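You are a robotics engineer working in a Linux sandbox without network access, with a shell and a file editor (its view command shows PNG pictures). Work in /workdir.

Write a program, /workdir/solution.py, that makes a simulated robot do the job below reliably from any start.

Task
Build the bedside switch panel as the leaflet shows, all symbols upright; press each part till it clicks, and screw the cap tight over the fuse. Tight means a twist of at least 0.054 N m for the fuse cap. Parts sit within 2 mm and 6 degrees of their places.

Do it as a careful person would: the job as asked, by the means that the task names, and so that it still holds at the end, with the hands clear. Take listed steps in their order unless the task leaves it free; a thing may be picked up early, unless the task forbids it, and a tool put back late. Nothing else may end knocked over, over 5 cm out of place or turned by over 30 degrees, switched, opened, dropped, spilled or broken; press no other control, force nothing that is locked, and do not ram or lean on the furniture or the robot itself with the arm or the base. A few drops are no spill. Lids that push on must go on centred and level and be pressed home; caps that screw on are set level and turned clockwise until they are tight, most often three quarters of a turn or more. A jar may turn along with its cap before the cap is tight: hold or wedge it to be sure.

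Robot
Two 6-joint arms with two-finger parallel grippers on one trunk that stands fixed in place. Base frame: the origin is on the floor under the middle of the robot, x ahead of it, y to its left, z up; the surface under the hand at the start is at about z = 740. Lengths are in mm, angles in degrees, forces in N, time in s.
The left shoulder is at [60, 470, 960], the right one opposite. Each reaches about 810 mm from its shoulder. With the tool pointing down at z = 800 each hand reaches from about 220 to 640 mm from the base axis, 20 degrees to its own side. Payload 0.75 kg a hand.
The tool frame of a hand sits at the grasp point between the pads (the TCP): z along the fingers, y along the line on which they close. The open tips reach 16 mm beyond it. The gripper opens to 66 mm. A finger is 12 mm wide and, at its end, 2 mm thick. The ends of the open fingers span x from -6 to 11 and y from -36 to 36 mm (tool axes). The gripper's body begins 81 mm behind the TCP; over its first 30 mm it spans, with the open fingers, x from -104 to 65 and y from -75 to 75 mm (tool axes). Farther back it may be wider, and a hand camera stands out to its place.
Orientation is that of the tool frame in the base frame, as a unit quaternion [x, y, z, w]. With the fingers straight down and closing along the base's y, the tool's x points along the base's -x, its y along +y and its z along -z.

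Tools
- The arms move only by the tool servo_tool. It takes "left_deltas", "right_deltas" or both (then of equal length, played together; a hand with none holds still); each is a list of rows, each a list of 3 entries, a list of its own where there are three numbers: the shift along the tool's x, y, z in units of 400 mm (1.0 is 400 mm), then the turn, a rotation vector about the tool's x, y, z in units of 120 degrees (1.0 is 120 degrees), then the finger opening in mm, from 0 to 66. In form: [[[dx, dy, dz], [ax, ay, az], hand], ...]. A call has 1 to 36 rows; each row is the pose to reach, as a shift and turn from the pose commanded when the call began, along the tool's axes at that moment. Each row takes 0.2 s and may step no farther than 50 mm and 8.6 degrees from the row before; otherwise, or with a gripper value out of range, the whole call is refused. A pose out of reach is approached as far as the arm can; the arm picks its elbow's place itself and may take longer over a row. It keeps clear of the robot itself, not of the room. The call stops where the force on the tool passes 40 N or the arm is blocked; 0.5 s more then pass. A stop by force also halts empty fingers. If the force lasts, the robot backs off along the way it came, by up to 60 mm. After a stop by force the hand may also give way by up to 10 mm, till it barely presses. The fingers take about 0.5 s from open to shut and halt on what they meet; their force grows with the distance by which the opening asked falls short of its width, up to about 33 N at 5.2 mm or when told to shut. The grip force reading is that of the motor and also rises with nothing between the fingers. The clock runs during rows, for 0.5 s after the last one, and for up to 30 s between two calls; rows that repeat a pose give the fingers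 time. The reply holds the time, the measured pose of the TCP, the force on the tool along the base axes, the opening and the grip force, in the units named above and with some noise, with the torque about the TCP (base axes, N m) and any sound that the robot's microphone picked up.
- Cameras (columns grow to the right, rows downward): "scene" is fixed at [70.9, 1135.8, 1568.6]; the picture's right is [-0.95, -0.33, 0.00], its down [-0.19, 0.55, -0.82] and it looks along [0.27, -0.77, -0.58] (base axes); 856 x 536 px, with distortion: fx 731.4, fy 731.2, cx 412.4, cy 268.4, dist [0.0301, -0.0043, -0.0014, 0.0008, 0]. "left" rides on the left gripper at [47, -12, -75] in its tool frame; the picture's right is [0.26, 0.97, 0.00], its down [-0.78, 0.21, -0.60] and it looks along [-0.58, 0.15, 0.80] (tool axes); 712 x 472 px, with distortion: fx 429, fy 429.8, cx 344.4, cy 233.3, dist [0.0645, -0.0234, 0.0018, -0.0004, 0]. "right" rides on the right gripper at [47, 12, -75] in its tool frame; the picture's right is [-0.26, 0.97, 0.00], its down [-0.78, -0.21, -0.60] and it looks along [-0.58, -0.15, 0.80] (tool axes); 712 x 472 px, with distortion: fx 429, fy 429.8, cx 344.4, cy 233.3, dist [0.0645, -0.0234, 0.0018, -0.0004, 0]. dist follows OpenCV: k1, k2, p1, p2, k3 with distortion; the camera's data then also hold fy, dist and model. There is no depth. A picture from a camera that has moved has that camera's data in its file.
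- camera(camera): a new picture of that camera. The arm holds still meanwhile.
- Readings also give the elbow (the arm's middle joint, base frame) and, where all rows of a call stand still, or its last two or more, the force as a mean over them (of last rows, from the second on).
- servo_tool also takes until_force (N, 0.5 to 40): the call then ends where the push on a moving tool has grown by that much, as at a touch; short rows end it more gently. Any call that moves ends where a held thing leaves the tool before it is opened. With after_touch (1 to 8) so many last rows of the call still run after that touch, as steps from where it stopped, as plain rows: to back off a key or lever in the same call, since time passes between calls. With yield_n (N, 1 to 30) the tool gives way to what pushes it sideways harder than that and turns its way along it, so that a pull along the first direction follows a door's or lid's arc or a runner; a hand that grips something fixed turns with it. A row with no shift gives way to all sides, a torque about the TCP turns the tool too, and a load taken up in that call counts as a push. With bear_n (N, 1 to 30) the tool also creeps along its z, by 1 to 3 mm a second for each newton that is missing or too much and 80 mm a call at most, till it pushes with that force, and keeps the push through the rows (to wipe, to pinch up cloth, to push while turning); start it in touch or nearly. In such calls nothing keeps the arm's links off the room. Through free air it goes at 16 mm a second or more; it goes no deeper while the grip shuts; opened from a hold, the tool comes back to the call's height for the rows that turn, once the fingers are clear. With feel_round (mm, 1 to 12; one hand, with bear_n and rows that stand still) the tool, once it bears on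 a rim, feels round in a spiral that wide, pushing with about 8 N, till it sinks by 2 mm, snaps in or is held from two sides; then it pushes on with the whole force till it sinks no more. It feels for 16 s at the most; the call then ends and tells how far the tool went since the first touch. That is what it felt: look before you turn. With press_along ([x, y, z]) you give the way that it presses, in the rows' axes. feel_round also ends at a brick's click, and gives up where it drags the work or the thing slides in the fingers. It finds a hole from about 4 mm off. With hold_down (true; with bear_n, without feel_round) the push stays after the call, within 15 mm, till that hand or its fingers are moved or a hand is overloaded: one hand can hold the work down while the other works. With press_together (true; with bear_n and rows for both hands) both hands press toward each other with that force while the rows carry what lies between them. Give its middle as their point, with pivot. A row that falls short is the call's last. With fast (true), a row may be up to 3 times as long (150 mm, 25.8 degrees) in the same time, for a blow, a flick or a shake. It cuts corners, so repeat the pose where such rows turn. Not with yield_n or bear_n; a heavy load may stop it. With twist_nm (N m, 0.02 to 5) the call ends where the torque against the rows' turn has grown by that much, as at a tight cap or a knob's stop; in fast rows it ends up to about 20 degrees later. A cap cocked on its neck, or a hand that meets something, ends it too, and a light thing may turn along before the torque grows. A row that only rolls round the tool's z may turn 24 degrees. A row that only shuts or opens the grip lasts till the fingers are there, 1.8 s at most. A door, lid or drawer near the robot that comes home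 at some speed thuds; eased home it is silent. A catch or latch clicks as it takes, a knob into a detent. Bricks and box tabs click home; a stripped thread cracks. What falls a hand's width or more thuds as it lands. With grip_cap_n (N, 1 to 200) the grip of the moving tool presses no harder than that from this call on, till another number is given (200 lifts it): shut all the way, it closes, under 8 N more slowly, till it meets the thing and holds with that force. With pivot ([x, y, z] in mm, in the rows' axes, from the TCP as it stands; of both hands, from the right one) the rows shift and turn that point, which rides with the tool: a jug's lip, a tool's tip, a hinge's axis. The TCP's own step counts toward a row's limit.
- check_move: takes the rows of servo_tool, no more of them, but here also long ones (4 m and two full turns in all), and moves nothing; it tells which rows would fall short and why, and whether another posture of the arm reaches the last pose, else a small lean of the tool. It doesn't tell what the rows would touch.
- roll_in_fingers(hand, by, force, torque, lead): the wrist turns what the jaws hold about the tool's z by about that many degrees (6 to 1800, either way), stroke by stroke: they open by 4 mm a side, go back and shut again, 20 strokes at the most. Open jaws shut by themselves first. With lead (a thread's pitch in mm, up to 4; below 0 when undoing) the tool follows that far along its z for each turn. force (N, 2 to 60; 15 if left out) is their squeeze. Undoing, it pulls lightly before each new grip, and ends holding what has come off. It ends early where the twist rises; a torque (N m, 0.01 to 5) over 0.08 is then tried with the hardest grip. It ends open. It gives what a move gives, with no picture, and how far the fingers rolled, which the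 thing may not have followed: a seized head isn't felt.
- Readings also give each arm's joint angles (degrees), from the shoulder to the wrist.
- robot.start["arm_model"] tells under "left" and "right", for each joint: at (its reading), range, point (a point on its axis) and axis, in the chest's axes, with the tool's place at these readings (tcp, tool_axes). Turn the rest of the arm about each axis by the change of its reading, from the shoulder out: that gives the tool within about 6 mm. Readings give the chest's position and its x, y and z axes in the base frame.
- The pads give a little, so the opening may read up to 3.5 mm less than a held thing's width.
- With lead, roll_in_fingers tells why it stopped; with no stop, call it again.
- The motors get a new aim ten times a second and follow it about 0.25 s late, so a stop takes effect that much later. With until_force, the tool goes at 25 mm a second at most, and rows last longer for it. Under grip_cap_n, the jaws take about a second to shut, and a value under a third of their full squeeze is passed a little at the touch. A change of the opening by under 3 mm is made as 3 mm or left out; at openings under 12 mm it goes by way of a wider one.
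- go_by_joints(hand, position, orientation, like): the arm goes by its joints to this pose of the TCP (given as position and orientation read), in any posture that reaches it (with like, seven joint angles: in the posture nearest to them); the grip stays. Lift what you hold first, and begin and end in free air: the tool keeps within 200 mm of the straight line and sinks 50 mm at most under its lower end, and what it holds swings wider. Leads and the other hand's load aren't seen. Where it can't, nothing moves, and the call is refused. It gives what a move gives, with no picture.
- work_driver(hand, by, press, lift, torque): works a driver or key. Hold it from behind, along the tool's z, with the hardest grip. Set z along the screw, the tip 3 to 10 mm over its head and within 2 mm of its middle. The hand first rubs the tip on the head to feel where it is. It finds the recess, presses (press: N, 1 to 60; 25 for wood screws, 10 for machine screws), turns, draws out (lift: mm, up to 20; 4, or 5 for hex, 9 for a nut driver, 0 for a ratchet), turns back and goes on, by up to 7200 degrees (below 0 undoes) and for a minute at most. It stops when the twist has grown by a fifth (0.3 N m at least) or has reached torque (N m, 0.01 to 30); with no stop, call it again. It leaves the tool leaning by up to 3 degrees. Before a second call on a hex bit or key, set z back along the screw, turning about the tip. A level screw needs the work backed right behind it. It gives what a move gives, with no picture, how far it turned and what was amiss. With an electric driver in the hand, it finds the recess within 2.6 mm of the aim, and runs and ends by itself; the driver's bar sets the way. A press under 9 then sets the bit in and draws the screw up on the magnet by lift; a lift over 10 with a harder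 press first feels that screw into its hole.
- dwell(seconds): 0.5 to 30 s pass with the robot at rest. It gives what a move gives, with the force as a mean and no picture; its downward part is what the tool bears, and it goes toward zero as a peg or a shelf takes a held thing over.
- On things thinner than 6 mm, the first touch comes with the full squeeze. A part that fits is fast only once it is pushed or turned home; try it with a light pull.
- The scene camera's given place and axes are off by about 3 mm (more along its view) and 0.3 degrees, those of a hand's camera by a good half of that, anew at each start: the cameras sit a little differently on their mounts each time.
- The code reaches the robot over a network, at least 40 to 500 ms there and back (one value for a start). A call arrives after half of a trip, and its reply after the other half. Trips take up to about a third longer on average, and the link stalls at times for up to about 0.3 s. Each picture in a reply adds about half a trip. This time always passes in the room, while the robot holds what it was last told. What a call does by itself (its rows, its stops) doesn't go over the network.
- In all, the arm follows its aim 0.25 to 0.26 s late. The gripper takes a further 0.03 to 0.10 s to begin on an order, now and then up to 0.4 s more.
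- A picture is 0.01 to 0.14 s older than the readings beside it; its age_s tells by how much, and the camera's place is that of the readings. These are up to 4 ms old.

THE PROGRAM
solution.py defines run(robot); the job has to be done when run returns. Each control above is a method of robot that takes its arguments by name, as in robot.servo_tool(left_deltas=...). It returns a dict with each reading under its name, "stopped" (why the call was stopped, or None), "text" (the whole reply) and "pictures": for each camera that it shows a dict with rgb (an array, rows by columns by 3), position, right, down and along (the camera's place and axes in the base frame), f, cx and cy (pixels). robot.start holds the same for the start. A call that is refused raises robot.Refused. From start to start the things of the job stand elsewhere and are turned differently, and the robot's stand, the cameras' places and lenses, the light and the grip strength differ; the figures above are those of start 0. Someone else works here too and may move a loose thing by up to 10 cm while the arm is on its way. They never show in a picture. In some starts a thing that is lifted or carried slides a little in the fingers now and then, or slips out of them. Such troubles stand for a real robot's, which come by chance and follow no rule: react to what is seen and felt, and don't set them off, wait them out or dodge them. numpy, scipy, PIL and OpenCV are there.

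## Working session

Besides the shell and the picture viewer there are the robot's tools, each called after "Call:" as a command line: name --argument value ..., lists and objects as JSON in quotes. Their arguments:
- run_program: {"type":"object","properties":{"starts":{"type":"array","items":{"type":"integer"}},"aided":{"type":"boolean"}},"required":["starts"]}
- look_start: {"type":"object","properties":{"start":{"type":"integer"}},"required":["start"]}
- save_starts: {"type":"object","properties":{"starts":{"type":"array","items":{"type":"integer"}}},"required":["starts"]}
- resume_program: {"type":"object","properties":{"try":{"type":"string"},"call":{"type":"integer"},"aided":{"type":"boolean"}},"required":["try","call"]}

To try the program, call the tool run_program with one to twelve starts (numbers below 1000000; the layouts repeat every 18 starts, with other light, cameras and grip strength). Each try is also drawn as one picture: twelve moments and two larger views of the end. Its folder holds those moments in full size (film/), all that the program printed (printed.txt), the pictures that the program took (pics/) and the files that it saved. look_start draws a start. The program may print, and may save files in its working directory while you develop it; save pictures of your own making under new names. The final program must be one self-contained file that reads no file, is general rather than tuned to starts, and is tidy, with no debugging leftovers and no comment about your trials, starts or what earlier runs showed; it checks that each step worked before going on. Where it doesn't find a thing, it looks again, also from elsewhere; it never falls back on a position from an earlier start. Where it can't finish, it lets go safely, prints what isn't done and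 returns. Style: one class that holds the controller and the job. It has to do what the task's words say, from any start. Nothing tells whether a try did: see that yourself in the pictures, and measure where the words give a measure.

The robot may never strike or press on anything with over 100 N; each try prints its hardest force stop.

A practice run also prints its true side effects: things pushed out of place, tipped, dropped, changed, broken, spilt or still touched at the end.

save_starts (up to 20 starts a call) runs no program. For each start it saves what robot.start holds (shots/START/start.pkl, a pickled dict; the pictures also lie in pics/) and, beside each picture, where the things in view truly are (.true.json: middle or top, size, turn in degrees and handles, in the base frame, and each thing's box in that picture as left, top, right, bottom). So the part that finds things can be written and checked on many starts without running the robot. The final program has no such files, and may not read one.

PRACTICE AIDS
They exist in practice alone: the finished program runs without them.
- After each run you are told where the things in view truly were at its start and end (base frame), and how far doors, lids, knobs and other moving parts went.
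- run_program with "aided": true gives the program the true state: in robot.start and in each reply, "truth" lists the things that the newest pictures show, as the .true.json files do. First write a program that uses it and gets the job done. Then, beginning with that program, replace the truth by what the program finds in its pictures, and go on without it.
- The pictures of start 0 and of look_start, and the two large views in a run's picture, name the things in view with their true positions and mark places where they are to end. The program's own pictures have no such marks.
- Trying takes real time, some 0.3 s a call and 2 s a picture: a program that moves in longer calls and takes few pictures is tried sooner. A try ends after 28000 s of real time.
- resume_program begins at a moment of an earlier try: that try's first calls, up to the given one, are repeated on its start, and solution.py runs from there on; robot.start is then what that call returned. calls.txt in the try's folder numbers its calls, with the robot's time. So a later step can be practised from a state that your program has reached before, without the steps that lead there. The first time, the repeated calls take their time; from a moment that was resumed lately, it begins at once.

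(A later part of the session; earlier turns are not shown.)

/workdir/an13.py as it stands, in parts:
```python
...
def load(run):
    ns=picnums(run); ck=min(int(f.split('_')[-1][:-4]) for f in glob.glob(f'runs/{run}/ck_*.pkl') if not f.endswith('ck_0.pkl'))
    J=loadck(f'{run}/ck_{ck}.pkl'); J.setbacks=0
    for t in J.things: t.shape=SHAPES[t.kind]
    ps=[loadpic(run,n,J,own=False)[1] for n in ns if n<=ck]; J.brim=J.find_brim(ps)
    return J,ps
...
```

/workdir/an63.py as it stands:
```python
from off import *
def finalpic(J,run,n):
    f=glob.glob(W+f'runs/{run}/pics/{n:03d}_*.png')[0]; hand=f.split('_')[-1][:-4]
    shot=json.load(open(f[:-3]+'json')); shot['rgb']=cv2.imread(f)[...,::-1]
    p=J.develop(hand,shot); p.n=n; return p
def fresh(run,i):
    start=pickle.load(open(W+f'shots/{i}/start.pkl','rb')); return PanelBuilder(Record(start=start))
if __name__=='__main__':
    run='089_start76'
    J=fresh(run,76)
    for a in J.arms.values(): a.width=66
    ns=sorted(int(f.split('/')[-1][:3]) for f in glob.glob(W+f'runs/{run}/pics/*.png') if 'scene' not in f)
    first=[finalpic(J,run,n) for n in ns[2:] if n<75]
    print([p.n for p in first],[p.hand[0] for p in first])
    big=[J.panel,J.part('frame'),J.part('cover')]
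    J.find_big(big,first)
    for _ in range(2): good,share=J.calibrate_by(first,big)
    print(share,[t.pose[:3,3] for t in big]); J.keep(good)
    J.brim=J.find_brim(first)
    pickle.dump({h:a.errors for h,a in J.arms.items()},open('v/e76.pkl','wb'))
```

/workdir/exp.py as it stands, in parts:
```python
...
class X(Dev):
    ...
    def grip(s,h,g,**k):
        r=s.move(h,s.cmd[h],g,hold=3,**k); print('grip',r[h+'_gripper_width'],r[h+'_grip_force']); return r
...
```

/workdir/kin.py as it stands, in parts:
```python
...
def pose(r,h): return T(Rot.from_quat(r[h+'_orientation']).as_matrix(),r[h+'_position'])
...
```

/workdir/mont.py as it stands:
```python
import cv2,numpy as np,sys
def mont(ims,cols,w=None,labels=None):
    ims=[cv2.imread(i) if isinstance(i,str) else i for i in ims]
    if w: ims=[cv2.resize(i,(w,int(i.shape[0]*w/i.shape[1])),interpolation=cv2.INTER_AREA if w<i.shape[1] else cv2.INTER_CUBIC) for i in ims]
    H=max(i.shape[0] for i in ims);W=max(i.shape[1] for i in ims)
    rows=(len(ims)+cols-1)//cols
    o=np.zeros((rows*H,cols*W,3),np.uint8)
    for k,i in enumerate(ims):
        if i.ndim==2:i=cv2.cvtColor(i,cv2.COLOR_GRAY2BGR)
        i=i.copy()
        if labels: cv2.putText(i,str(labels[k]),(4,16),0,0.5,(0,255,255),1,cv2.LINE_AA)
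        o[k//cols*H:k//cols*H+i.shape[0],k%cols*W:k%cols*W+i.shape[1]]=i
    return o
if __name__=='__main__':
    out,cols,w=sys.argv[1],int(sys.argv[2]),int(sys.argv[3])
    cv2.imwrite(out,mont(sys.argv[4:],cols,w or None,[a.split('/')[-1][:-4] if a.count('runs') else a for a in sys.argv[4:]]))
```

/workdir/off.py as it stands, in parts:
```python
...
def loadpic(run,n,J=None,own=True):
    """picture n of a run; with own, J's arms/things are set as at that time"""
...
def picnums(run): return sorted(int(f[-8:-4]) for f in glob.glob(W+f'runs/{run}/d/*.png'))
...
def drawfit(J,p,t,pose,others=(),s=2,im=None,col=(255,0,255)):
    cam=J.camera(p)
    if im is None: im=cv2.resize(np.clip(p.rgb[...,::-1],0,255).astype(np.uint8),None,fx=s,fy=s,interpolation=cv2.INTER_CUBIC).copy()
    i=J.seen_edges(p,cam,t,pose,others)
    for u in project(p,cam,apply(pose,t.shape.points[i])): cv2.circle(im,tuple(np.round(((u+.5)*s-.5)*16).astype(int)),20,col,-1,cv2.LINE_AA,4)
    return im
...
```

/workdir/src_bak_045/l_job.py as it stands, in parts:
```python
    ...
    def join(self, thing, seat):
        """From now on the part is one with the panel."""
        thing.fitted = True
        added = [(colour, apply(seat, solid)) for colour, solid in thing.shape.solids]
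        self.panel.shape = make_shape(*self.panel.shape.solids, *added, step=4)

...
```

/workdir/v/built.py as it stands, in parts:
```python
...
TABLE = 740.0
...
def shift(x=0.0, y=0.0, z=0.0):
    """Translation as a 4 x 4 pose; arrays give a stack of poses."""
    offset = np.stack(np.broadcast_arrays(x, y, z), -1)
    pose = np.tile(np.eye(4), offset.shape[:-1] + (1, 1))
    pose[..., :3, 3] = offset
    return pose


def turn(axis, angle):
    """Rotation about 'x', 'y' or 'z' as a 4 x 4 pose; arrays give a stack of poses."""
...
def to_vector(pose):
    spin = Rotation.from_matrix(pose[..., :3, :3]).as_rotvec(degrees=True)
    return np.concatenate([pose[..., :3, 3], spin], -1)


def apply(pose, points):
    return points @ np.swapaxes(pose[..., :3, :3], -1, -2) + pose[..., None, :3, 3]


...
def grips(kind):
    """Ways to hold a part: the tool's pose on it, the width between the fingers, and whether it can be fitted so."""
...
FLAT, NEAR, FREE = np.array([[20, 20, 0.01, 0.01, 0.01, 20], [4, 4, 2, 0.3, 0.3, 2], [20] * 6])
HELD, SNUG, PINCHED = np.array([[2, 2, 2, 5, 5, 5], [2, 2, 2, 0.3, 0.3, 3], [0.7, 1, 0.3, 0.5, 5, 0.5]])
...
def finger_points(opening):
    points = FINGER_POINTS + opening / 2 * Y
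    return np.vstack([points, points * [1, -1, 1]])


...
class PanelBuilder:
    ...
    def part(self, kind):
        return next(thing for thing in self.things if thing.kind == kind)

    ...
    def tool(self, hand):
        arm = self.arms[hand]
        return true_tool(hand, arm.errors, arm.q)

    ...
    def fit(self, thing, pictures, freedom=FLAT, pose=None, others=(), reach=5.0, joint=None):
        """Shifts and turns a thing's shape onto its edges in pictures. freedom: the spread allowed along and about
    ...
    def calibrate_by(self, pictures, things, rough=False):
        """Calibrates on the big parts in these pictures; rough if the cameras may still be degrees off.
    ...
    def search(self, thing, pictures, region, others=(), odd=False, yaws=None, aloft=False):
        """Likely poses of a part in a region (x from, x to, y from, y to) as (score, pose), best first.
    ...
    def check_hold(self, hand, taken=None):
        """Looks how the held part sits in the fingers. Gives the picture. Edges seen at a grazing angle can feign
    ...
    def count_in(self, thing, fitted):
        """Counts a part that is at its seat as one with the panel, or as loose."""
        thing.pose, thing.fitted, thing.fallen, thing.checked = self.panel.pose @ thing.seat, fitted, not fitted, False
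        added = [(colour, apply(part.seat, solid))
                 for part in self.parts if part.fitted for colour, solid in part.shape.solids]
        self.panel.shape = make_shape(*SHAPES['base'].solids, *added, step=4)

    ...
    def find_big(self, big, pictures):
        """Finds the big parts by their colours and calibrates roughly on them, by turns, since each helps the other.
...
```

Call:
run_program --starts '[81,82,83,84]'

```text
start 81: the program ran to its end; ended at 1290 s after 844 calls; force stops 0; side effects: none; picture: runs/093_start81/film.png
truly, at the start (base frame, mm): switch panel base middle [601.0, 118.0, 766.0], turned -84.0 degrees; fuse middle [432.0, -238.0, 756.0], turned -92.0 degrees; grid frame middle [613.0, 367.0, 745.0], turned 84.0 degrees; light switch middle [436.0, 296.0, 751.0], turned 26.0 degrees; light switch middle [347.0, 8.0, 751.0], turned -107.0 degrees; lamp switch middle [474.0, 376.0, 751.0], turned 86.0 degrees; cooling switch middle [464.0, -100.0, 751.0], turned -17.0 degrees; fan regulator middle [445.0, 32.0, 761.0], turned -90.0 degrees; socket module middle [320.0, 404.0, 755.0], turned -20.0 degrees; charger module middle [457.0, 116.0, 751.0], turned -97.0 degrees; privacy switch middle [401.0, 428.0, 751.0], turned 49.0 degrees; housekeeping switch middle [422.0, 210.0, 751.0], turned -96.0 degrees; fuse holder middle [375.0, -77.0, 751.0], turned 171.0 degrees; fuse cap middle [528.0, -35.0, 749.0], turned -179.0 degrees; cover plate middle [609.0, -174.0, 745.0], turned -76.0 degrees; regulator knob middle [370.0, -169.0, 747.0], turned 106.0 degrees
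truly, at the end (base frame, mm): switch panel base middle [358.0, 18.0, 766.0], turned -92.0 degrees; grid frame middle [358.0, 18.0, 793.0], turned -92.0 degrees; light switch middle [394.0, 51.0, 795.0], turned -92.0 degrees; light switch middle [395.0, 73.0, 795.0], turned -92.0 degrees; lamp switch middle [394.0, 28.0, 795.0], turned -92.0 degrees; cooling switch middle [393.0, 6.0, 795.0], turned -92.0 degrees; fan regulator middle [392.0, -28.0, 798.0], turned -92.0 degrees; socket module middle [325.0, 64.0, 793.0], turned -92.0 degrees; charger module middle [324.0, 30.0, 793.0], turned -92.0 degrees; privacy switch middle [323.0, 8.0, 795.0], turned -92.0 degrees; housekeeping switch middle [322.0, -15.0, 795.0], turned -92.0 degrees; fuse holder middle [322.0, -37.0, 795.0], turned -92.0 degrees; fuse cap middle [322.0, -37.0, 818.0], turned -46.0 degrees; cover plate middle [358.0, 18.0, 799.0], turned -92.0 degrees; regulator knob middle [392.0, -28.0, 816.0], turned 70.0 degrees; pickle pot middle [424.0, 567.0, 759.0], turned -90.0 degrees
The panel is built.

start 82: the program ran to its end; ended at 1767 s after 1038 calls; force stops 5, the hardest at 50 N; side effects: none; picture: runs/093_start82/film.png
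truly, at the start (base frame, mm): switch panel base middle [526.0, 156.0, 766.0], turned -92.0 degrees; fuse middle [352.0, -134.0, 756.0], turned -86.0 degrees; grid frame middle [496.0, 383.0, 745.0], turned -88.0 degrees; light switch middle [380.0, 134.0, 751.0], turned 153.0 degrees; light switch middle [370.0, -22.0, 757.0], turned -76.0 degrees; lamp switch middle [332.0, 425.0, 751.0], turned 168.0 degrees; cooling switch middle [351.0, 211.0, 751.0], turned 138.0 degrees; fan regulator middle [359.0, 42.0, 761.0], turned 173.0 degrees; socket module middle [507.0, 531.0, 755.0], turned -2.0 degrees; charger module middle [339.0, -216.0, 751.0], turned -159.0 degrees; privacy switch middle [290.0, 509.0, 751.0], turned 48.0 degrees; housekeeping switch middle [286.0, 72.0, 751.0], turned 96.0 degrees; fuse holder middle [278.0, -53.0, 751.0], turned 166.0 degrees; fuse cap middle [369.0, -71.0, 749.0], turned 9.0 degrees; cover plate middle [515.0, -134.0, 745.0], turned -82.0 degrees; regulator knob middle [608.0, -135.0, 751.0], turned 82.0 degrees
truly, at the end (base frame, mm): switch panel base middle [337.0, 73.0, 766.0], turned -91.0 degrees; fuse middle [300.0, 18.0, 811.0], turned -93.0 degrees; grid frame middle [337.0, 73.0, 793.0], turned -91.0 degrees; light switch middle [373.0, 129.0, 795.0], turned -91.0 degrees; light switch middle [372.0, 106.0, 795.0], turned -91.0 degrees; lamp switch middle [372.0, 84.0, 795.0], turned -91.0 degrees; cooling switch middle [371.0, 61.0, 795.0], turned -91.0 degrees; fan regulator middle [371.0, 28.0, 798.0], turned -91.0 degrees; socket module middle [303.0, 119.0, 793.0], turned -91.0 degrees; charger module middle [302.0, 85.0, 793.0], turned -91.0 degrees; privacy switch middle [301.0, 63.0, 795.0],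 turned -91.0 degrees; housekeeping switch middle [301.0, 40.0, 795.0], turned -91.0 degrees; fuse holder middle [300.0, 18.0, 795.0], turned -91.0 degrees; fuse cap middle [300.0, 18.0, 818.0], turned -55.0 degrees; cover plate middle [337.0, 73.0, 799.0], turned -91.0 degrees; regulator knob middle [371.0, 28.0, 816.0], turned 110.0 degrees
cover: it does not go in
The panel is built.

start 83: the program ran to its end; ended at 1433 s after 910 calls; force stops 0; side effects: none; picture: runs/093_start83/film.png
truly, at the start (base frame, mm): switch panel base middle [491.0, 46.0, 766.0], turned -179.0 degrees; fuse middle [390.0, -258.0, 756.0], turned -90.0 degrees; grid frame middle [593.0, 298.0, 745.0], turned -88.0 degrees; light switch middle [363.0, 410.0, 751.0], turned -63.0 degrees; light switch middle [292.0, -164.0, 751.0], turned 110.0 degrees; lamp switch middle [349.0, 181.0, 751.0], turned 20.0 degrees; cooling switch middle [351.0, -87.0, 751.0], turned -23.0 degrees; fan regulator middle [401.0, -158.0, 761.0], turned 7.0 degrees; socket module middle [342.0, 341.0, 755.0], turned -6.0 degrees; charger module middle [421.0, 217.0, 751.0], turned 120.0 degrees; privacy switch middle [346.0, 259.0, 751.0], turned -37.0 degrees; housekeeping switch middle [418.0, 304.0, 751.0], turned -148.0 degrees; fuse holder middle [300.0, 75.0, 751.0], turned 119.0 degrees; fuse cap middle [340.0, 7.0, 749.0], turned 150.0 degrees; cover plate middle [548.0, -187.0, 745.0], turned 80.0 degrees; regulator knob middle [298.0, -378.0, 747.0], turned 118.0 degrees
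truly, at the end (base frame, mm): switch panel base middle [374.0, 74.0, 766.0], turned -160.0 degrees; grid frame middle [374.0, 74.0, 793.0], turned -160.0 degrees; light switch middle [418.0, 52.0, 795.0], turned -161.0 degrees; light switch middle [439.0, 60.0, 795.0], turned -160.0 degrees; lamp switch middle [397.0, 45.0, 795.0], turned -161.0 degrees; cooling switch middle [375.0, 37.0, 795.0], turned -160.0 degrees; fan regulator middle [344.0, 26.0, 798.0], turned -160.0 degrees; socket module middle [405.0, 122.0, 793.0], turned -160.0 degrees; charger module middle [373.0, 111.0, 793.0], turned -161.0 degrees; privacy switch middle [352.0, 103.0, 795.0], turned -160.0 degrees; housekeeping switch middle [331.0, 96.0, 795.0], turned -160.0 degrees; fuse holder middle [309.0, 88.0, 795.0], turned -160.0 degrees; fuse cap middle [309.0, 88.0, 818.0], turned -39.0 degrees; cover plate middle [374.0, 74.0, 799.0], turned 20.0 degrees; regulator knob middle [344.0, 26.0, 816.0], turned -79.0 degrees; pickle pot middle [374.0, 517.0, 759.0], turned -90.0 degrees
cap: the fingers missed it
The panel is built.

start 84: the program ran to its end; ended at 1225 s after 839 calls; force stops 0; side effects: none; picture: runs/093_start84/film.png
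truly, at the start (base frame, mm): switch panel base middle [572.0, -90.0, 766.0], turned -93.0 degrees; fuse middle [424.0, -394.0, 756.0], turned -97.0 degrees; grid frame middle [564.0, 144.0, 745.0], turned -90.0 degrees; light switch middle [447.0, 264.0, 751.0], turned -68.0 degrees; light switch middle [438.0, -103.0, 751.0], turned -28.0 degrees; lamp switch middle [313.0, -61.0, 751.0], turned 132.0 degrees; cooling switch middle [423.0, -251.0, 751.0], turned -9.0 degrees; fan regulator middle [621.0, -272.0, 761.0], turned 66.0 degrees; socket module middle [428.0, 163.0, 755.0], turned 39.0 degrees; charger module middle [512.0, -279.0, 751.0], turned -52.0 degrees; privacy switch middle [357.0, 252.0, 751.0], turned 141.0 degrees; housekeeping switch middle [377.0, -99.0, 751.0], turned -46.0 degrees; fuse holder middle [370.0, 14.0, 751.0], turned -176.0 degrees; fuse cap middle [361.0, -191.0, 749.0], turned -32.0 degrees; cover plate middle [617.0, -424.0, 745.0], turned 164.0 degrees; regulator knob middle [328.0, -310.0, 747.0], turned -109.0 degrees
truly, at the end (base frame, mm): switch panel base middle [385.0, -79.0, 766.0], turned -107.0 degrees; grid frame middle [385.0, -79.0, 793.0], turned -107.0 degrees; light switch middle [434.0, -35.0, 795.0], turned -106.0 degrees; light switch middle [428.0, -57.0, 795.0], turned -107.0 degrees; lamp switch middle [421.0, -78.0, 795.0], turned -107.0 degrees; cooling switch middle [415.0, -100.0, 795.0], turned -107.0 degrees; fan regulator middle [405.0, -132.0, 798.0], turned -107.0 degrees; socket module middle [364.0, -26.0, 793.0], turned -107.0 degrees; charger module middle [354.0, -58.0, 793.0], turned -107.0 degrees; privacy switch middle [348.0, -80.0, 795.0], turned -107.0 degrees; housekeeping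 switch middle [341.0, -101.0, 795.0], turned -107.0 degrees; fuse holder middle [335.0, -123.0, 795.0], turned -107.0 degrees; fuse cap middle [335.0, -123.0, 818.0], turned -31.0 degrees; cover plate middle [385.0, -79.0, 799.0], turned -107.0 degrees; regulator knob middle [405.0, -132.0, 816.0], turned -153.0 degrees; breakfast box left front ear middle [362.0, 508.0, 741.0], turned to -0.0 degrees (shut 90.0, open 0.0)
truly, parts that move: breakfast box left front ear turns from 90 (shut) to 0 (open) degrees: -0 at the start, -0 to -0 on the way, -0 at the end
The panel is built.
```

```bash
cd /workdir && grep -n -i "stop" runs/093_start82/calls.txt | head; cat runs/093_start82/printed.txt; ls runs/093_start82/pics/*.png | awk -F/ '{print substr($4,1,length($4)-4)}' | tail -70 | tr '\n' ' '
```

```text
cover: it does not go in
The panel is built.
351_left 358_left 363_left 382_left 387_left 393_left 401_left 417_left 426_left 442_left 450_left 468_right 470_right 472_right 475_right 477_right 479_right 481_right 488_right 494_right 501_right 520_left 530_left 537_left 543_left 549_left 559_left 587_right 594_right 600_right 605_right 619_right 625_right 631_right 638_right 666_right 673_right 684_right 695_right 701_right 707_right 709_right 716_right 718_right 727_right 736_right 749_right 755_right 761_right 772_right 785_right 787_right 789_right 802_right 809_right 825_right 827_right 833_right 839_right 845_right 878_right 883_right 913_right 920_right 950_right 956_right 965_right 970_right 988_right 995_right 
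```

```bash
cd /workdir && ls runs/093_start82/pics/*.png | awk -F/ '{print substr($4,1,length($4)-4)}' | grep -E '^1[0-9]{3}' | tr '\n' ' '; P=runs/093_start82/pics; python3 mont.py v/m.png 3 474 $P/701_right.png $P/707_right.png $P/709_right.png $P/716_right.png $P/727_right.png $P/749_right.png $P/772_right.png $P/785_right.png $P/802_right.png $P/825_right.png $P/839_right.png $P/845_right.png
```

```text
1002_right 1010_right 1017_right 1025_right 1096_right 
```

View /workdir/v/m.png

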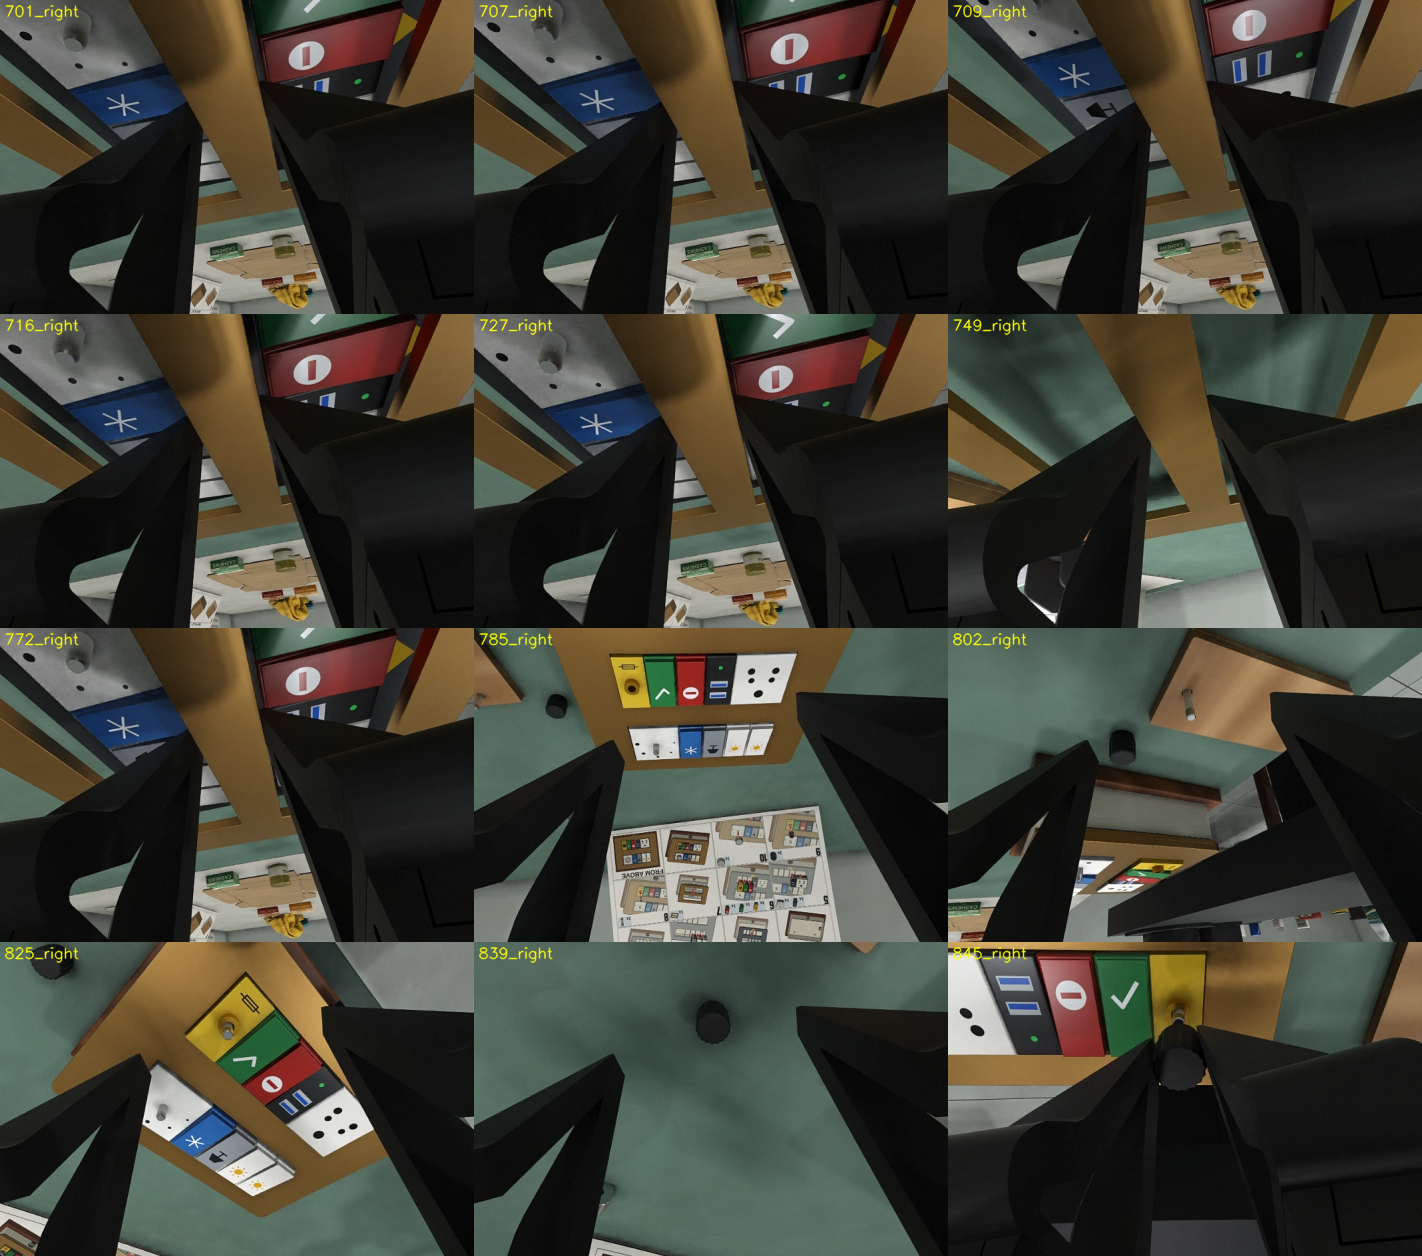

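```bash
cd /workdir && P=runs/093_start82/pics; python3 mont.py v/m.png 3 600 $P/666_right.png $P/673_right.png $P/684_right.png $P/695_right.png $P/718_right.png $P/736_right.png; for n in 673 684 695 701 707 709 716 718 727 736 772; do python3 -c "
import json;j=json.load(open('$P/${n}_right.json'));print($n,j['position'],j['along'],j['right'])"; done; sed -n 628,712p runs/093_start82/calls.txt | awk '{printf "%s:%s%s ",$1,$2,($4=="camera"?"C":"")}'
```

```text
673 [324.5, -6.0, 892.2] [0.1692, 0.8117, -0.559] [-0.9516, 0.2823, 0.1218]
684 [328.3, -4.8, 888.5] [0.1716, 0.8078, -0.564] [-0.9493, 0.2888, 0.1247]
695 [327.3, -6.8, 892.7] [0.1723, 0.8135, -0.5554] [-0.9511, 0.2842, 0.1211]
701 [328.1, -6.4, 885.7] [0.178, 0.8078, -0.5618] [-0.9481, 0.2937, 0.122]
707 [330.6, -2.7, 883.1] [0.1812, 0.8087, -0.5596] [-0.9475, 0.2959, 0.1209]
709 [330.4, -3.7, 899.6] [0.1766, 0.8014, -0.5714] [-0.9479, 0.2948, 0.1206]
716 [328.9, -3.9, 881.0] [0.1799, 0.8106, -0.5574] [-0.9479, 0.2942, 0.1218]
718 [328.2, -5.5, 894.0] [0.1818, 0.8045, -0.5654] [-0.9464, 0.2992, 0.1214]
727 [327.1, -8.8, 885.6] [0.1696, 0.8064, -0.5665] [-0.9524, 0.282, 0.1164]
736 [325.5, -9.7, 886.9] [0.1591, 0.8152, -0.5569] [-0.9521, 0.2757, 0.1316]
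772 [326.5, -10.7, 888.8] [0.1688, 0.8081, -0.5644] [-0.9527, 0.2807, 0.1169]
628:1125.9 629:1126.8 630:1127.8 631:1129.4 632:1133.4 633:1137.4 634:1138.6 635:1138.9C 636:1140.3 637:1141.3 638:1142.5 639:1143.5 640:1144.5 641:1145.9 642:1149.9 643:1154.0 644:1155.4 645:1155.7C 646:1157.3 647:1158.4 648:1159.4 649:1160.8 650:1161.9 651:1162.1C 652:1163.7 653:1164.6 654:1165.6 655:1166.8 656:1167.9 657:1168.2C 658:1170.9 659:1171.2C 660:1172.7 661:1173.9 662:1174.9 663:1175.8 664:1177.1 665:1178.1 666:1178.4C 667:1181.0 668:1181.2C 669:1182.7 670:1183.9 671:1184.8 672:1185.8 673:1187.0 674:1188.0 675:1189.0 676:1190.2 677:1190.5C 678:1191.8 679:1192.8 680:1193.8 681:1194.8 682:1196.2 683:1200.2 684:1204.1 685:1205.3 686:1205.6C 687:1207.1 688:1208.2 689:1209.2 690:1210.5 691:1211.5 692:1212.5 693:1213.9 694:1217.9 695:1221.9 696:1223.0 697:1228.5 698:1228.8C 699:1230.2 700:1231.4 701:1232.8 702:1234.2 703:1235.7 704:1236.0C 705:1237.5 706:1238.5 707:1240.3 708:1241.9 709:1247.4 710:1247.7C 711:1249.4 712:1250.4 
```

View /workdir/v/m.png

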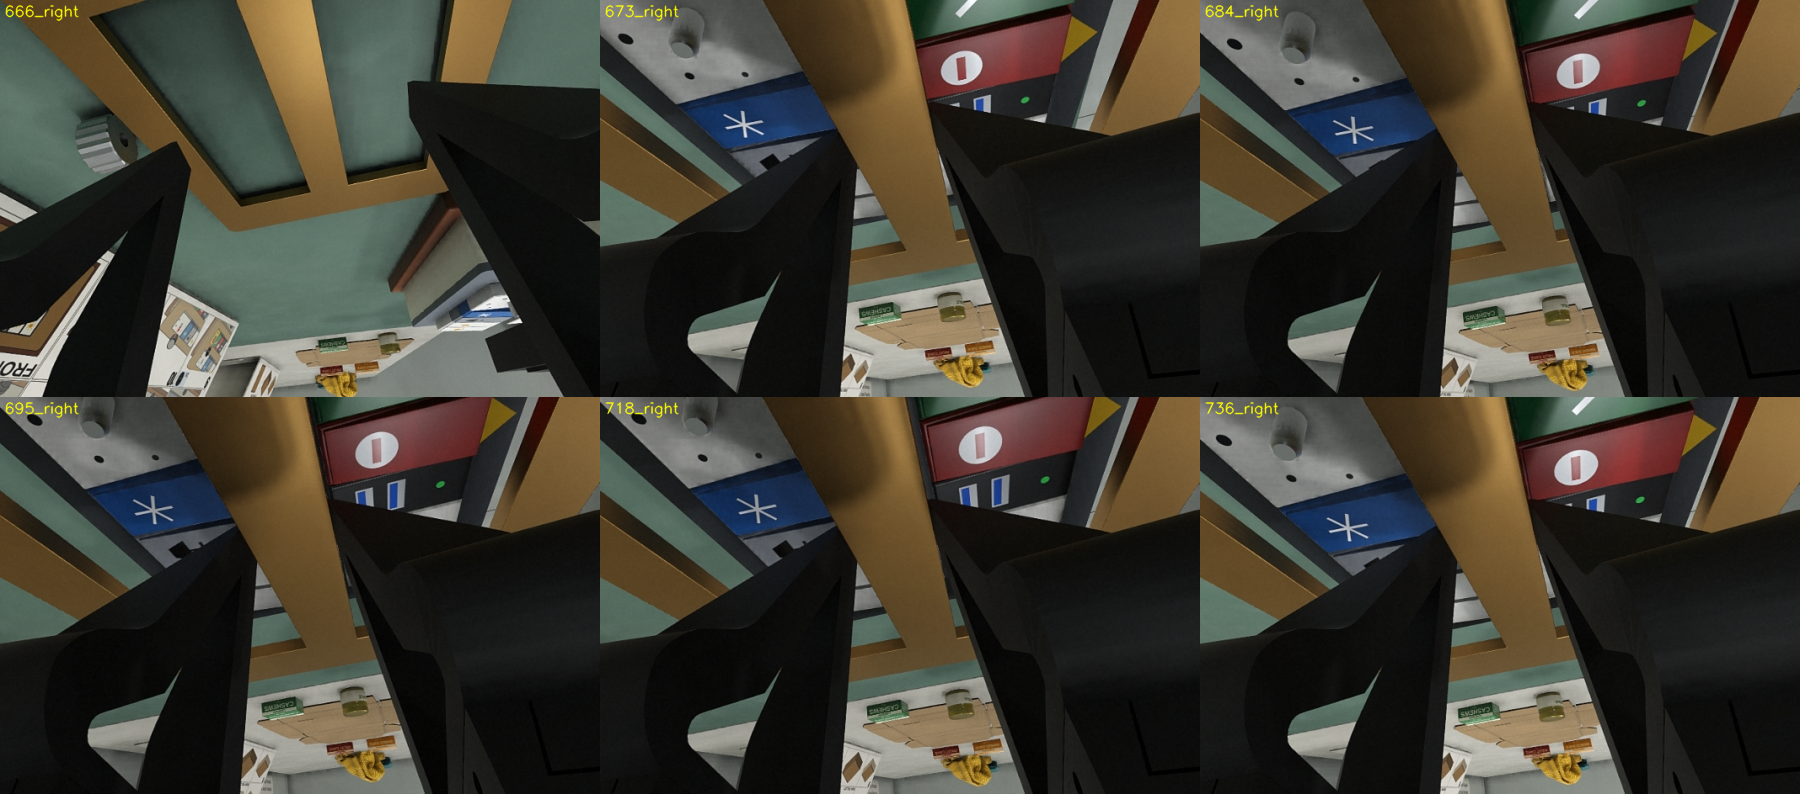

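```bash
cd /workdir && cat > an69.py <<'E'
from off import *
import re
for f in sorted(glob.glob('runs/0[7-9]*/log.txt')):
    L=open(f).read().split('\n'); run=f.split('/')[1]
    for i,l in enumerate(L):
        if '==== insert cover' in l:
            n=int(l.split()[0][1:]); out=[]
            for m in L[i+1:i+60]:
                if 'aloft' in m or '====' in m or 'SETBACK' in m: break
                g=re.search(r'(slide push \S+|wiggle \d) miss \[(.*?)\] F \[(.*?)\]',m)
                if g: out.append(('w' if 'wiggle' in m else '')+g[2].split()[2]+'/'+g[3].split()[2])
                if 'hold' in m: out.append('|')
            try:
                ps=[k for k in picnums(run) if k>n]; J,p=loadpic(run,ps[0]); h=p.hand; a=J.arms[h]
                J.snap=lambda hand:p; J.check_hold(h,None)
                pts=apply(a.grip,finger_points(a.width)); 
                print(run,h[0],'at',a.grip[:2,3].round(),'lean %.0f'%np.degrees(np.arccos(-a.grip[2,2])),'low %.1f'%pts[:,2].min(),' '.join(out[-7:]))
            except Exception as e: print(run,'err',e)
E
python3 an69.py; sed -n '/def wiggle/,/^    def [a-z]*(/p' src/d_motion.py; sed -n '/def settle/,/def wiggle/p' src/d_motion.py
```

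```text
070_start18 r at [13. -0.] lean 24 low 4.6 0.3/1.5 -1.2/0.0 0.5/-3.0 1.8/2.3 -0.9/-0.1 -0.7/-3.5 0.9/2.4
070_start23 r at [-10.  -1.] lean 12 low 3.4 -1.5/0.2 1.2/-4.5 -0.8/-1.8 -2.7/0.6 -2.0/-4.9 0.9/-4.8 1.2/1.9
071_start32 r at [9. 1.] lean 12 low 5.0 0.4/1.0 -0.6/-2.8 0.6/-2.9 -1.0/2.4 -1.2/-3.5 -1.3/-3.9 1.2/1.6
071_start34 r at [-12.   1.] lean 24 low 4.2 | -0.7/1.9 0.6/2.3 0.5/-1.1 1.1/-1.2 1.6/4.7
071_start35 r at [37.  1.] lean 24 low 2.2 2.1/2.6 1.0/-1.3 -0.8/-1.4 0.2/3.3 0.4/1.3 2.7/5.3 w2.4/10.9
072_start36 r at [13.  0.] lean 24 low 7.2 -0.3/2.2 -2.2/0.2 -0.4/-1.6 0.3/1.7 -0.8/-2.5 -0.8/-3.6 1.8/4.1
072_start37 r at [ 37. -68.] lean 24 low 4.1 3.7/2.2 -2.9/0.5 -2.8/-4.5 2.0/1.7 1.5/0.6 0.6/-0.6 -0.5/1.3
072_start38 r at [12. -1.] lean 12 low 3.0 | -0.2/1.7 -0.4/2.1 -0.7/-3.8 -0.5/-4.6 1.4/4.3
073_start29 r at [14. -1.] lean 24 low 3.9 3.1/1.8 -2.5/-2.6 -2.2/-3.9 -0.3/1.2 -0.3/0.0 -0.5/0.8 2.0/7.6
073_start39 r at [-12.  -0.] lean 12 low 4.7 -0.2/1.9 -0.9/-2.5 -1.5/-3.4 2.3/1.9 -2.0/-1.1 -2.0/-5.0 1.8/0.8
073_start40 r at [-13.  -0.] lean 12 low 6.4 | 0.6/1.8 -0.7/0.2 -0.3/-2.2 0.1/1.0 2.2/5.7
073_start41 r at [12. -1.] lean 12 low 5.1 0.1/1.5 -2.1/-2.1 -1.8/-3.4 2.7/1.1 -2.2/0.8 -1.9/-4.6 1.9/0.4
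074_start43 r at [12. -0.] lean 12 low 3.6 -1.0/2.0 -1.1/-2.9 -0.9/-3.7 -0.0/0.9 -1.6/-0.5 -0.1/-3.1 1.4/4.7
074_start44 r at [ 14. -69.] lean 12 low 5.2 | -0.8/1.3 0.8/-0.1 -0.7/0.6 0.0/1.6 -1.0/0.4
076_start42 r at [ 9. -0.] lean 1 low 5.2 | -0.3/-0.4 -0.3/-2.8 -0.1/-1.0 1.7/2.0 -0.3/1.4 1.1/1.4
076_start45 r at [ 11. -69.] lean 12 low 4.7 -0.8/1.7 -1.5/-4.6 -1.2/-4.4 -0.4/1.6 -1.8/-0.2 -1.4/-5.2 1.6/-0.6
076_start46 r at [-13.   1.] lean 24 low 3.7 | 0.3/0.9 0.8/1.5 0.4/-0.9 1.4/4.5
076_start47 r at [12.  1.] lean 24 low 3.5 | 3.6/-1.1 0.4/-1.4 2.8/3.8 2.8/5.1 2.8/4.3 2.0/6.1
078_start49 r at [-37.   1.] lean 24 low 2.0 1.4/1.4 0.3/-1.4 0.5/-2.3 0.7/1.4 0.7/0.2 0.8/0.7 2.7/6.7
078_start52 r at [-11.  -0.] lean 12 low 5.3 0.7/0.9 0.0/-1.0 0.6/-1.8 0.7/1.6 -0.7/0.5 -2.3/-4.0 0.1/1.2
078_start53 r at [37. -1.] lean 24 low 3.9 | 0.5/1.7 -0.8/1.1 -1.2/-4.6 -0.8/-4.5 0.0/2.5
084_start55 r at [ 37. -67.] lean 24 low 4.6 0.3/1.1 -2.2/-4.4 -1.7/-5.5 2.9/-1.3 0.4/-2.4 0.3/-2.8 -0.6/1.7
084_start56 r at [-11.  -0.] lean 12 low 4.3 0.0/1.6 1.7/0.4 -1.4/-1.3 1.6/0.7 0.6/0.3 0.5/0.6 0.6/1.9
084_start57 r at [12. -2.] lean 12 low 4.1 | 0.1/2.1 -0.8/-2.4 -0.7/-3.1 -0.6/1.8 -0.4/-3.1 -0.0/3.7
084_start58 r at [ 7. -0.] lean 12 low 4.6 0.7/1.7 0.6/-3.5 0.5/-3.9 0.6/4.2 -1.7/-0.4 -1.3/-3.1 1.1/3.0
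085_start59 r at [-8.  1.] lean 12 low 4.4 -2.2/0.3 0.8/-4.7 0.9/-4.2 -0.8/1.0 -1.1/-4.0 -0.4/-4.0 1.6/5.1
085_start60 r at [-11.  -1.] lean 12 low 3.4 | -2.9/-0.1 -2.5/-6.2 1.2/-4.1 -0.1/1.0 1.6/5.4
085_start62 r at [ 14. -68.] lean 12 low 4.1 | -1.8/2.5 0.3/-0.3 -2.2/-3.1 -0.5/2.9 0.4/2.7
086_start61 r at [10. -0.] lean 12 low 2.9 0.2/0.1 0.2/-2.1 0.2/-2.7 -0.1/1.8 -0.6/-3.3 -0.4/-1.9 1.7/6.3
086_start63 r at [-10.  68.] lean 12 low 4.7 1.6/-3.6 1.4/2.5 -2.1/-0.3 0.0/2.7 -2.1/-4.6 -1.0/-5.0 0.4/1.1
086_start64 r at [13. -0.] lean 24 low 3.5 -0.2/0.7 -0.2/-1.4 0.4/-2.2 -0.6/1.1 -1.4/-2.8 -1.3/-3.2 1.6/4.8
086_start65 r at [15. -1.] lean 24 low 4.1 0.6/0.5 0.6/-0.1 2.0/2.7 2.0/2.7 1.9/3.7 4.7/8.7 w1.6/10.3
087_start66 r at [13.  1.] lean 11 low 3.4 | 0.2/2.2 -0.2/1.7 1.1/4.7
087_start67 r at [-36.   1.] lean 24 low 3.4 | 0.9/1.4 -0.7/1.6 -0.4/-1.1 -0.2/0.8 -0.3/-2.2 1.7/2.4
087_start68 r at [-9.  1.] lean 12 low 4.2 | -1.1/0.4 1.0/-3.0 0.6/-3.1 1.4/1.9 0.1/0.1 2.3/11.3
087_start69 r at [15.  0.] lean 24 low 3.8 -0.1/2.1 -0.3/-1.3 -0.6/-2.7 -1.0/1.1 -1.4/-4.5 -0.6/-4.3 1.8/2.5
091_start76 r at [8. 0.] lean 13 low 5.2 -0.4/2.2 -1.3/-3.3 -1.2/-3.6 0.7/1.9 0.3/-1.2 0.1/-1.3 0.4/2.0
091_start78 r at [-11.  -1.] lean 12 low 4.8 -1.2/2.8 -2.1/-4.5 -0.2/-5.2 -0.8/1.4 -1.2/0.1 1.4/-0.7 -0.4/1.7
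091_start79 r at [11.  0.] lean 12 low 4.6 -1.0/1.0 -1.1/-4.7 -0.6/-2.8 0.8/0.9 0.4/-2.0 0.4/-1.3 0.6/3.3
091_start80 r at [-17.  68.] lean 14 low 4.0 |
091_start80 r at [-16.   0.] lean 24 low 4.2 1.6/1.3 1.3/1.4 1.1/0.7 -0.6/1.9 -1.1/-4.0 -1.1/-3.9 0.9/1.1
092_start76 r at [8. 1.] lean 12 low 4.0 -2.3/-4.5 -0.6/-3.7 0.1/2.0 0.1/-1.9 -0.0/-1.6 2.8/4.6 w1.8/10.4
    def wiggle(self, hand, pose, down, across):
        """Pushes down at a pose while a sideways force goes round twice and dies away."""
        angles, sizes = np.arange(16) * np.pi / 4, across * np.interp(range(16), (0, 2, 10, 15), (0, 1, 1, 0))
        forces = np.c_[sizes * np.cos(angles), sizes * np.sin(angles), np.full(16, -down)]
        return self.follow(hand, [self.angles(hand, pose)] * 16, push=forces)

    def slide(self, hand, pose, opening=None, step=25, **options):
    def settle(self, hand, pose, within=1.0, tries=4, **options):
        """Slides to a pose and corrects till the fingertips are that near it. False if they land on something."""
        for _ in range(tries):
            if not self.slide(hand, pose, **options) or self.miss(hand, pose)[2] > 4.5:
                return False
            if norm(self.miss(hand, pose) * [1, 1, 0.7]) < within:
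                break
        return True

    def miss(self, hand, tool):
        """How far the fingertips are from where they would be with the tool at this pose."""
        return ((self.tool(hand) - tool) @ [0, 0, TIP, 1])[:3]

    def fingers(self, hand, opening, **options):
        """Sets the fingers and waits for them."""
        self.send(hand, [self.arms[hand].aim] * 3, opening, **options)
        return self.arms[hand].width
```

Call:
save_starts --starts '[82]'

```text
shots/82: start.pkl, pics/000_scene.true.json, pics/000_right.true.json, pics/000_left.true.json
```

```bash
cd /workdir && sed -n '1,/def settle/p' src/d_motion.py | head -135
```

```text
    # ------------------------------------------------------------ moving

    def note(self, reply):
        """Takes in the readings of a reply."""
        self.reply = reply
        sounds = ' '.join(re.findall('heard: .*', reply['text']))
        self.snaps += sounds.count('snap') + sounds.count('click')
        self.pops += sounds.count('pop')
        for hand, arm in self.arms.items():
            pose = shift(*reply[hand + '_position'])
            pose[:3, :3] = Rotation.from_quat(reply[hand + '_orientation']).as_matrix()
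            arm.read, arm.q = pose, inverse(hand, pose)
            arm.width, arm.force = reply[hand + '_gripper_width'], np.array(reply[hand + '_contact_force'])
            arm.twist = -pose[:3, 2] @ reply[hand + '_wrist_torque']
            if arm.held:
                arm.held.pose = self.tool(hand) @ inv(arm.grip)

    @staticmethod
    def other(hand):
        return 'left' if hand == 'right' else 'right'

    def tool(self, hand):
        arm = self.arms[hand]
        return true_tool(hand, arm.errors, arm.q)

    def angles(self, hand, pose):
        return read_angles(hand, self.arms[hand].errors, pose)

    def send(self, hand, aims, opening=None, **options):
        """Plays aims (poses as the robot reads them) in rows that it accepts. False if it was stopped."""
        arm = self.arms[hand]
        arm.opening = arm.opening if opening is None else float(opening)
        poses = []
        for last, aim in zip([arm.aim] + aims, aims):
            poses += list(line(last, aim, 48, 8.3))
        while poses:
            now, poses = poses[:36], poses[36:]
            steps = to_vector(inv(arm.aim) @ np.array(now))
            rows = [[(step[:3] / 400).tolist(), (step[3:] / 120).tolist(), arm.opening] for step in steps]
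            self.note(self.robot.servo_tool(**{hand + '_deltas': rows}, **options))
            arm.aim = now[-1]
            short = re.findall(r'out of reach.*?row (\d+)', self.reply['text'])
            arm.barred += [inverse(hand, now[int(row) - 1]) for row in short]
            halted = self.reply['stopped'] or short
            if halted:
                self.lose_aim(hand)
            if arm.held and arm.width < 0.6 * arm.hold - 0.5:
                arm.held.fallen, arm.held.checked, arm.held = True, False, None
                raise Setback('it slipped out of the fingers')
            if halted:
                return False
        return True

    def lose_aim(self, hand):
        """After a stop the robot's aim is about where the arm stands; the next moves will tell better."""
        arm = self.arms[hand]
        arm.aim, arm.doubt = arm.read, 1.0

    def follow(self, hand, path, opening=None, push=None, **options):
        """Moves through joint angles, leading each joint by its lag and by what it takes to push with some force."""
        arm = self.arms[hand]
        aims, before, q, way = [], arm.q, arm.q, 0
        for goal, force in zip(path, np.broadcast_to(0 if push is None else push, (len(path), 3))):
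            sag, band = joint_lag(goal)
            way = np.clip(way + (goal - q) / 0.12, -1, 1)
            aims.append(forward(hand, goal + sag + band * way + JOINT_GIVE * (levers(hand, goal) @ force)))
            q = goal
        if not self.send(hand, aims, opening, **options):
            return False
        if push is not None:
            arm.doubt = 1.0
        elif abs(arm.force[2]) < 12:
            aim = inverse(hand, arm.aim)
            gap = arm.q - (np.clip(before, aim - sag - band, aim - sag + band) if len(path) == 1 else q)
            arm.aim = forward(hand, aim + (arm.doubt if abs(gap).max() < 1 else 0.9) * gap)
            arm.doubt = max(0.3, arm.doubt * 0.65)
        return True

    def wiggle(self, hand, pose, down, across):
        """Pushes down at a pose while a sideways force goes round twice and dies away."""
        angles, sizes = np.arange(16) * np.pi / 4, across * np.interp(range(16), (0, 2, 10, 15), (0, 1, 1, 0))
        forces = np.c_[sizes * np.cos(angles), sizes * np.sin(angles), np.full(16, -down)]
        return self.follow(hand, [self.angles(hand, pose)] * 16, push=forces)

    def slide(self, hand, pose, opening=None, step=25, **options):
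        """Moves the tool straight to a true pose."""
        path = self.angles(hand, line(self.tool(hand), pose, step))
        if np.isnan(path).any():
            raise Setback('that is out of reach')
        return self.follow(hand, path, opening, **options)

    def travel(self, hand, pose, opening=None, parking=False):
        """Takes the tool to a true pose, over all that stands between, and no higher than need be."""
        arm, start = self.arms[hand], self.tool(hand)
        if not parking and not self.arms[self.other(hand)].parked:
            self.park(self.other(hand))
        arm.parked, opening = parking, None if arm.held else opening
        heights = spread(self.terrain(arm.held).heights, 20)
        points = [BODY_POINTS, finger_points(arm.width), finger_points(arm.opening if opening is None else opening)]
        points = np.vstack(points + ([apply(inv(arm.grip), foot_points(arm.held.shape))] if arm.held else []))
        mid = between(start, pose, 0.5)[:3, 3]
        inward = tool_at(shoulder(hand) + 400 * unit((mid - shoulder(hand)) * [1, 1, 0]) - 60 * Z, 180)
        for via, level in product(([], [inward]), TABLE + np.arange(0, 200, 15)):
            stops = [shift(z=max(0, level - end[2, 3])) @ end for end in [start, *via, pose]]
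            way = np.vstack([self.sweep(hand, *pair) for pair in zip(stops, stops[1:])])
            if (self.room(hand, way) > -4).all() and lowest(way, points, heights).min() > 4:
                break
        else:
            raise Setback('there is no free way')
        path = [line(start, stops[0], 20), way, line(stops[-1], pose, 15)]
        path = [leg for leg, last in zip(path, (start, None, stops[-1])) if last is None or apart(last, leg[-1])[0] > 1]
        if not self.follow(hand, self.angles(hand, np.vstack(path)), opening):
            raise Setback('the arm was stopped on its way')

    def sweep(self, hand, start, goal):
        """Poses from one to another with all joints turning evenly and the height changing evenly."""
        ends, errors = self.angles(hand, np.array([start, goal])), self.arms[hand].errors
        if np.isnan(ends).any():
            return goal[None] * np.nan
        way = forward(hand, np.linspace(*ends, 21))
        distance, angle = apart(way[:-1], way[1:])
        count = int(20 * max(distance.max() / 36, angle.max() / 7.6)) + 2
        way = true_tool(hand, errors, np.linspace(*ends, count))
        way[:, 2, 3] = np.linspace(start[2, 3], goal[2, 3], count)
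        return way[1:]

    def park(self, hand):
        """Takes a hand out of the way of the other."""
        self.travel(hand, tool_at([330, SIDE[hand] * 520, 980], 180), 66, parking=True)

    def settle(self, hand, pose, within=1.0, tries=4, **options):
```

```bash
cd /workdir && cat > an70.py <<'E'
from an63 import *
run='093_start82'
J=fresh(run,82)
for a in J.arms.values(): a.width=66
ns=sorted(int(f.split('/')[-1].split('_')[0]) for f in glob.glob(W+f'runs/{run}/pics/*.png') if 'scene' not in f)
first=[finalpic(J,run,n) for n in ns[2:] if n<80]
big=[J.panel,J.part('frame'),J.part('cover')]
J.find_big(big,first)
for _ in range(2): good,share=J.calibrate_by(first,big)
print(share,[t.pose[:3,3] for t in big],J.arms['right'].errors)
cov=J.part('cover'); a=J.arms['right']; ims=[]
J.panel.pose=shift(337,73,TABLE)@turn('z',-91)
for t in J.parts[:11]: J.count_in(t,True)
for n in (673,684,695,701,707,716,727,736,772):
    a.width=22.5; a.held=cov; p=finalpic(J,run,n); a.q=p.q; T=J.tool('right')
    G=[g for g,w in zip(grips('cover').poses,grips('cover').widths) if w==23.5 and abs(np.degrees(np.arccos(-g[2,2]))-24)<1 and g[2,0]>0]
    fs=[J.fit(cov,[p],HELD,T@inv(g@shift(z=z)),reach=7,joint=g@shift(z=12)) for g in G for z in (0,3)]
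    f=max(fs,key=lambda f:f.share); g=inv(f.pose)@T
    pf=max((J.fit(J.panel,[p],NEAR,shift(x,y)@J.panel.pose,others=[Record(shape=cov.shape,pose=f.pose)],reach=7) for x in(-6,0,6) for y in(-6,0,6)),key=lambda f:f.share)
    print(n,'%.2f'%f.share,g[:3,3],'low %.1f'%apply(g,finger_points(22.5))[:,2].min(),'panel %.2f'%pf.share,to_vector(inv(pf.pose@cov.seat)@f.pose))
    ims.append(drawfit(J,p,cov,f.pose,s=1))
cv2.imwrite('v/m.png',mont(ims[:4],2))
E
python3 an70.py
```

```text
1.0 [array([525.54, 160.81, 740.  ]), array([492.58, 387.44, 740.  ]), array([ 518.12, -130.04,  740.  ])] [-0.03 -0.01  0.07  1.88 -3.52 -3.12  0.02 -4.94 -2.71  1.58 -0.01 -0.02 -0.38  0.63 -2.17 -0.02 -0.1  -0.09]
673 0.45 [35.48  0.81 19.4 ] low 2.3 panel 0.42 [  8.01  -1.17  14.75  70.98   0.61 165.36]
684 0.46 [-36.41  -0.86  18.96] low 1.8 panel 0.48 [ 4.55 -0.91  5.21 -0.46 47.88  0.17]
695 0.43 [-35.08  -0.7   20.04] low 2.9 panel 0.52 [21.11  0.8  10.52  0.05 46.24  1.14]
701 0.44 [36.45  0.68 18.76] low 1.6 panel 0.45 [  5.85  -0.92   5.88  72.47   0.03 164.61]
707 0.44 [-36.21  -0.89  18.9 ] low 1.7 panel 0.41 [ 2.97 -1.03  5.55 -0.43 47.42  0.15]
716 0.45 [-35.82  -0.81  19.19] low 2.0 panel 0.42 [ 3.48 -1.07  3.36 -0.61 46.93  0.03]
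727 0.46 [37.13  0.81 18.27] low 1.2 panel 0.38 [   6.06    0.25    1.79  -73.5    -0.7  -163.57]
736 0.43 [-35.75  -0.85  19.49] low 2.3 panel 0.65 [22.68 -0.94  4.34 -1.23 47.18  0.78]
772 0.43 [-37.81  -0.83  18.32] low 1.1 panel 0.66 [23.87  1.48  4.43 -0.45 48.66  1.03]
```

```bash
cd /workdir && sed -i 's/and g\[2,0\]>0\]/and g[2,0]<0]/' an70.py && python3 an70.py
```

```text
1.0 [array([525.54, 160.81, 740.  ]), array([492.58, 387.44, 740.  ]), array([ 518.12, -130.04,  740.  ])] [-0.03 -0.01  0.07  1.88 -3.52 -3.12  0.02 -4.94 -2.71  1.58 -0.01 -0.02 -0.38  0.63 -2.17 -0.02 -0.1  -0.09]
673 0.95 [-13.69   0.77  20.95] low 3.4 panel 0.51 [ -18.57   -4.09   28.14   -0.5    -0.41 -179.49]
684 0.93 [13.93 -0.78 20.97] low 3.4 panel 0.55 [-19.48  -0.83  24.19  -0.03  -0.26  -0.12]
695 0.92 [-13.76   0.77  20.95] low 3.4 panel 0.68 [  -1.92    0.6    29.07   -0.7    -0.09 -179.74]
701 0.92 [13.38 -0.77 20.96] low 3.4 panel 0.50 [-20.76   1.95  21.37  -0.33   0.13  -0.33]
707 0.92 [-13.41   0.77  20.96] low 3.4 panel 0.49 [-20.53  -0.89  24.62   0.39   0.18 179.62]
716 0.94 [13.35 -0.75 20.98] low 3.5 panel 0.51 [-23.96   2.86  17.4   -0.13   0.41  -0.41]
727 0.93 [-13.52   0.77  20.96] low 3.4 panel 0.53 [ -17.22   -0.96   21.9     0.46   -0.15 -179.69]
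736 0.95 [-13.75   0.77  20.96] low 3.4 panel 0.75 [  -1.11   -0.94   23.06   -0.61   -0.92 -179.62]
772 0.93 [-12.75   0.87  21.79] low 4.3 panel 0.73 [  -0.05    1.19   23.05    0.29   -0.21 -179.82]
```

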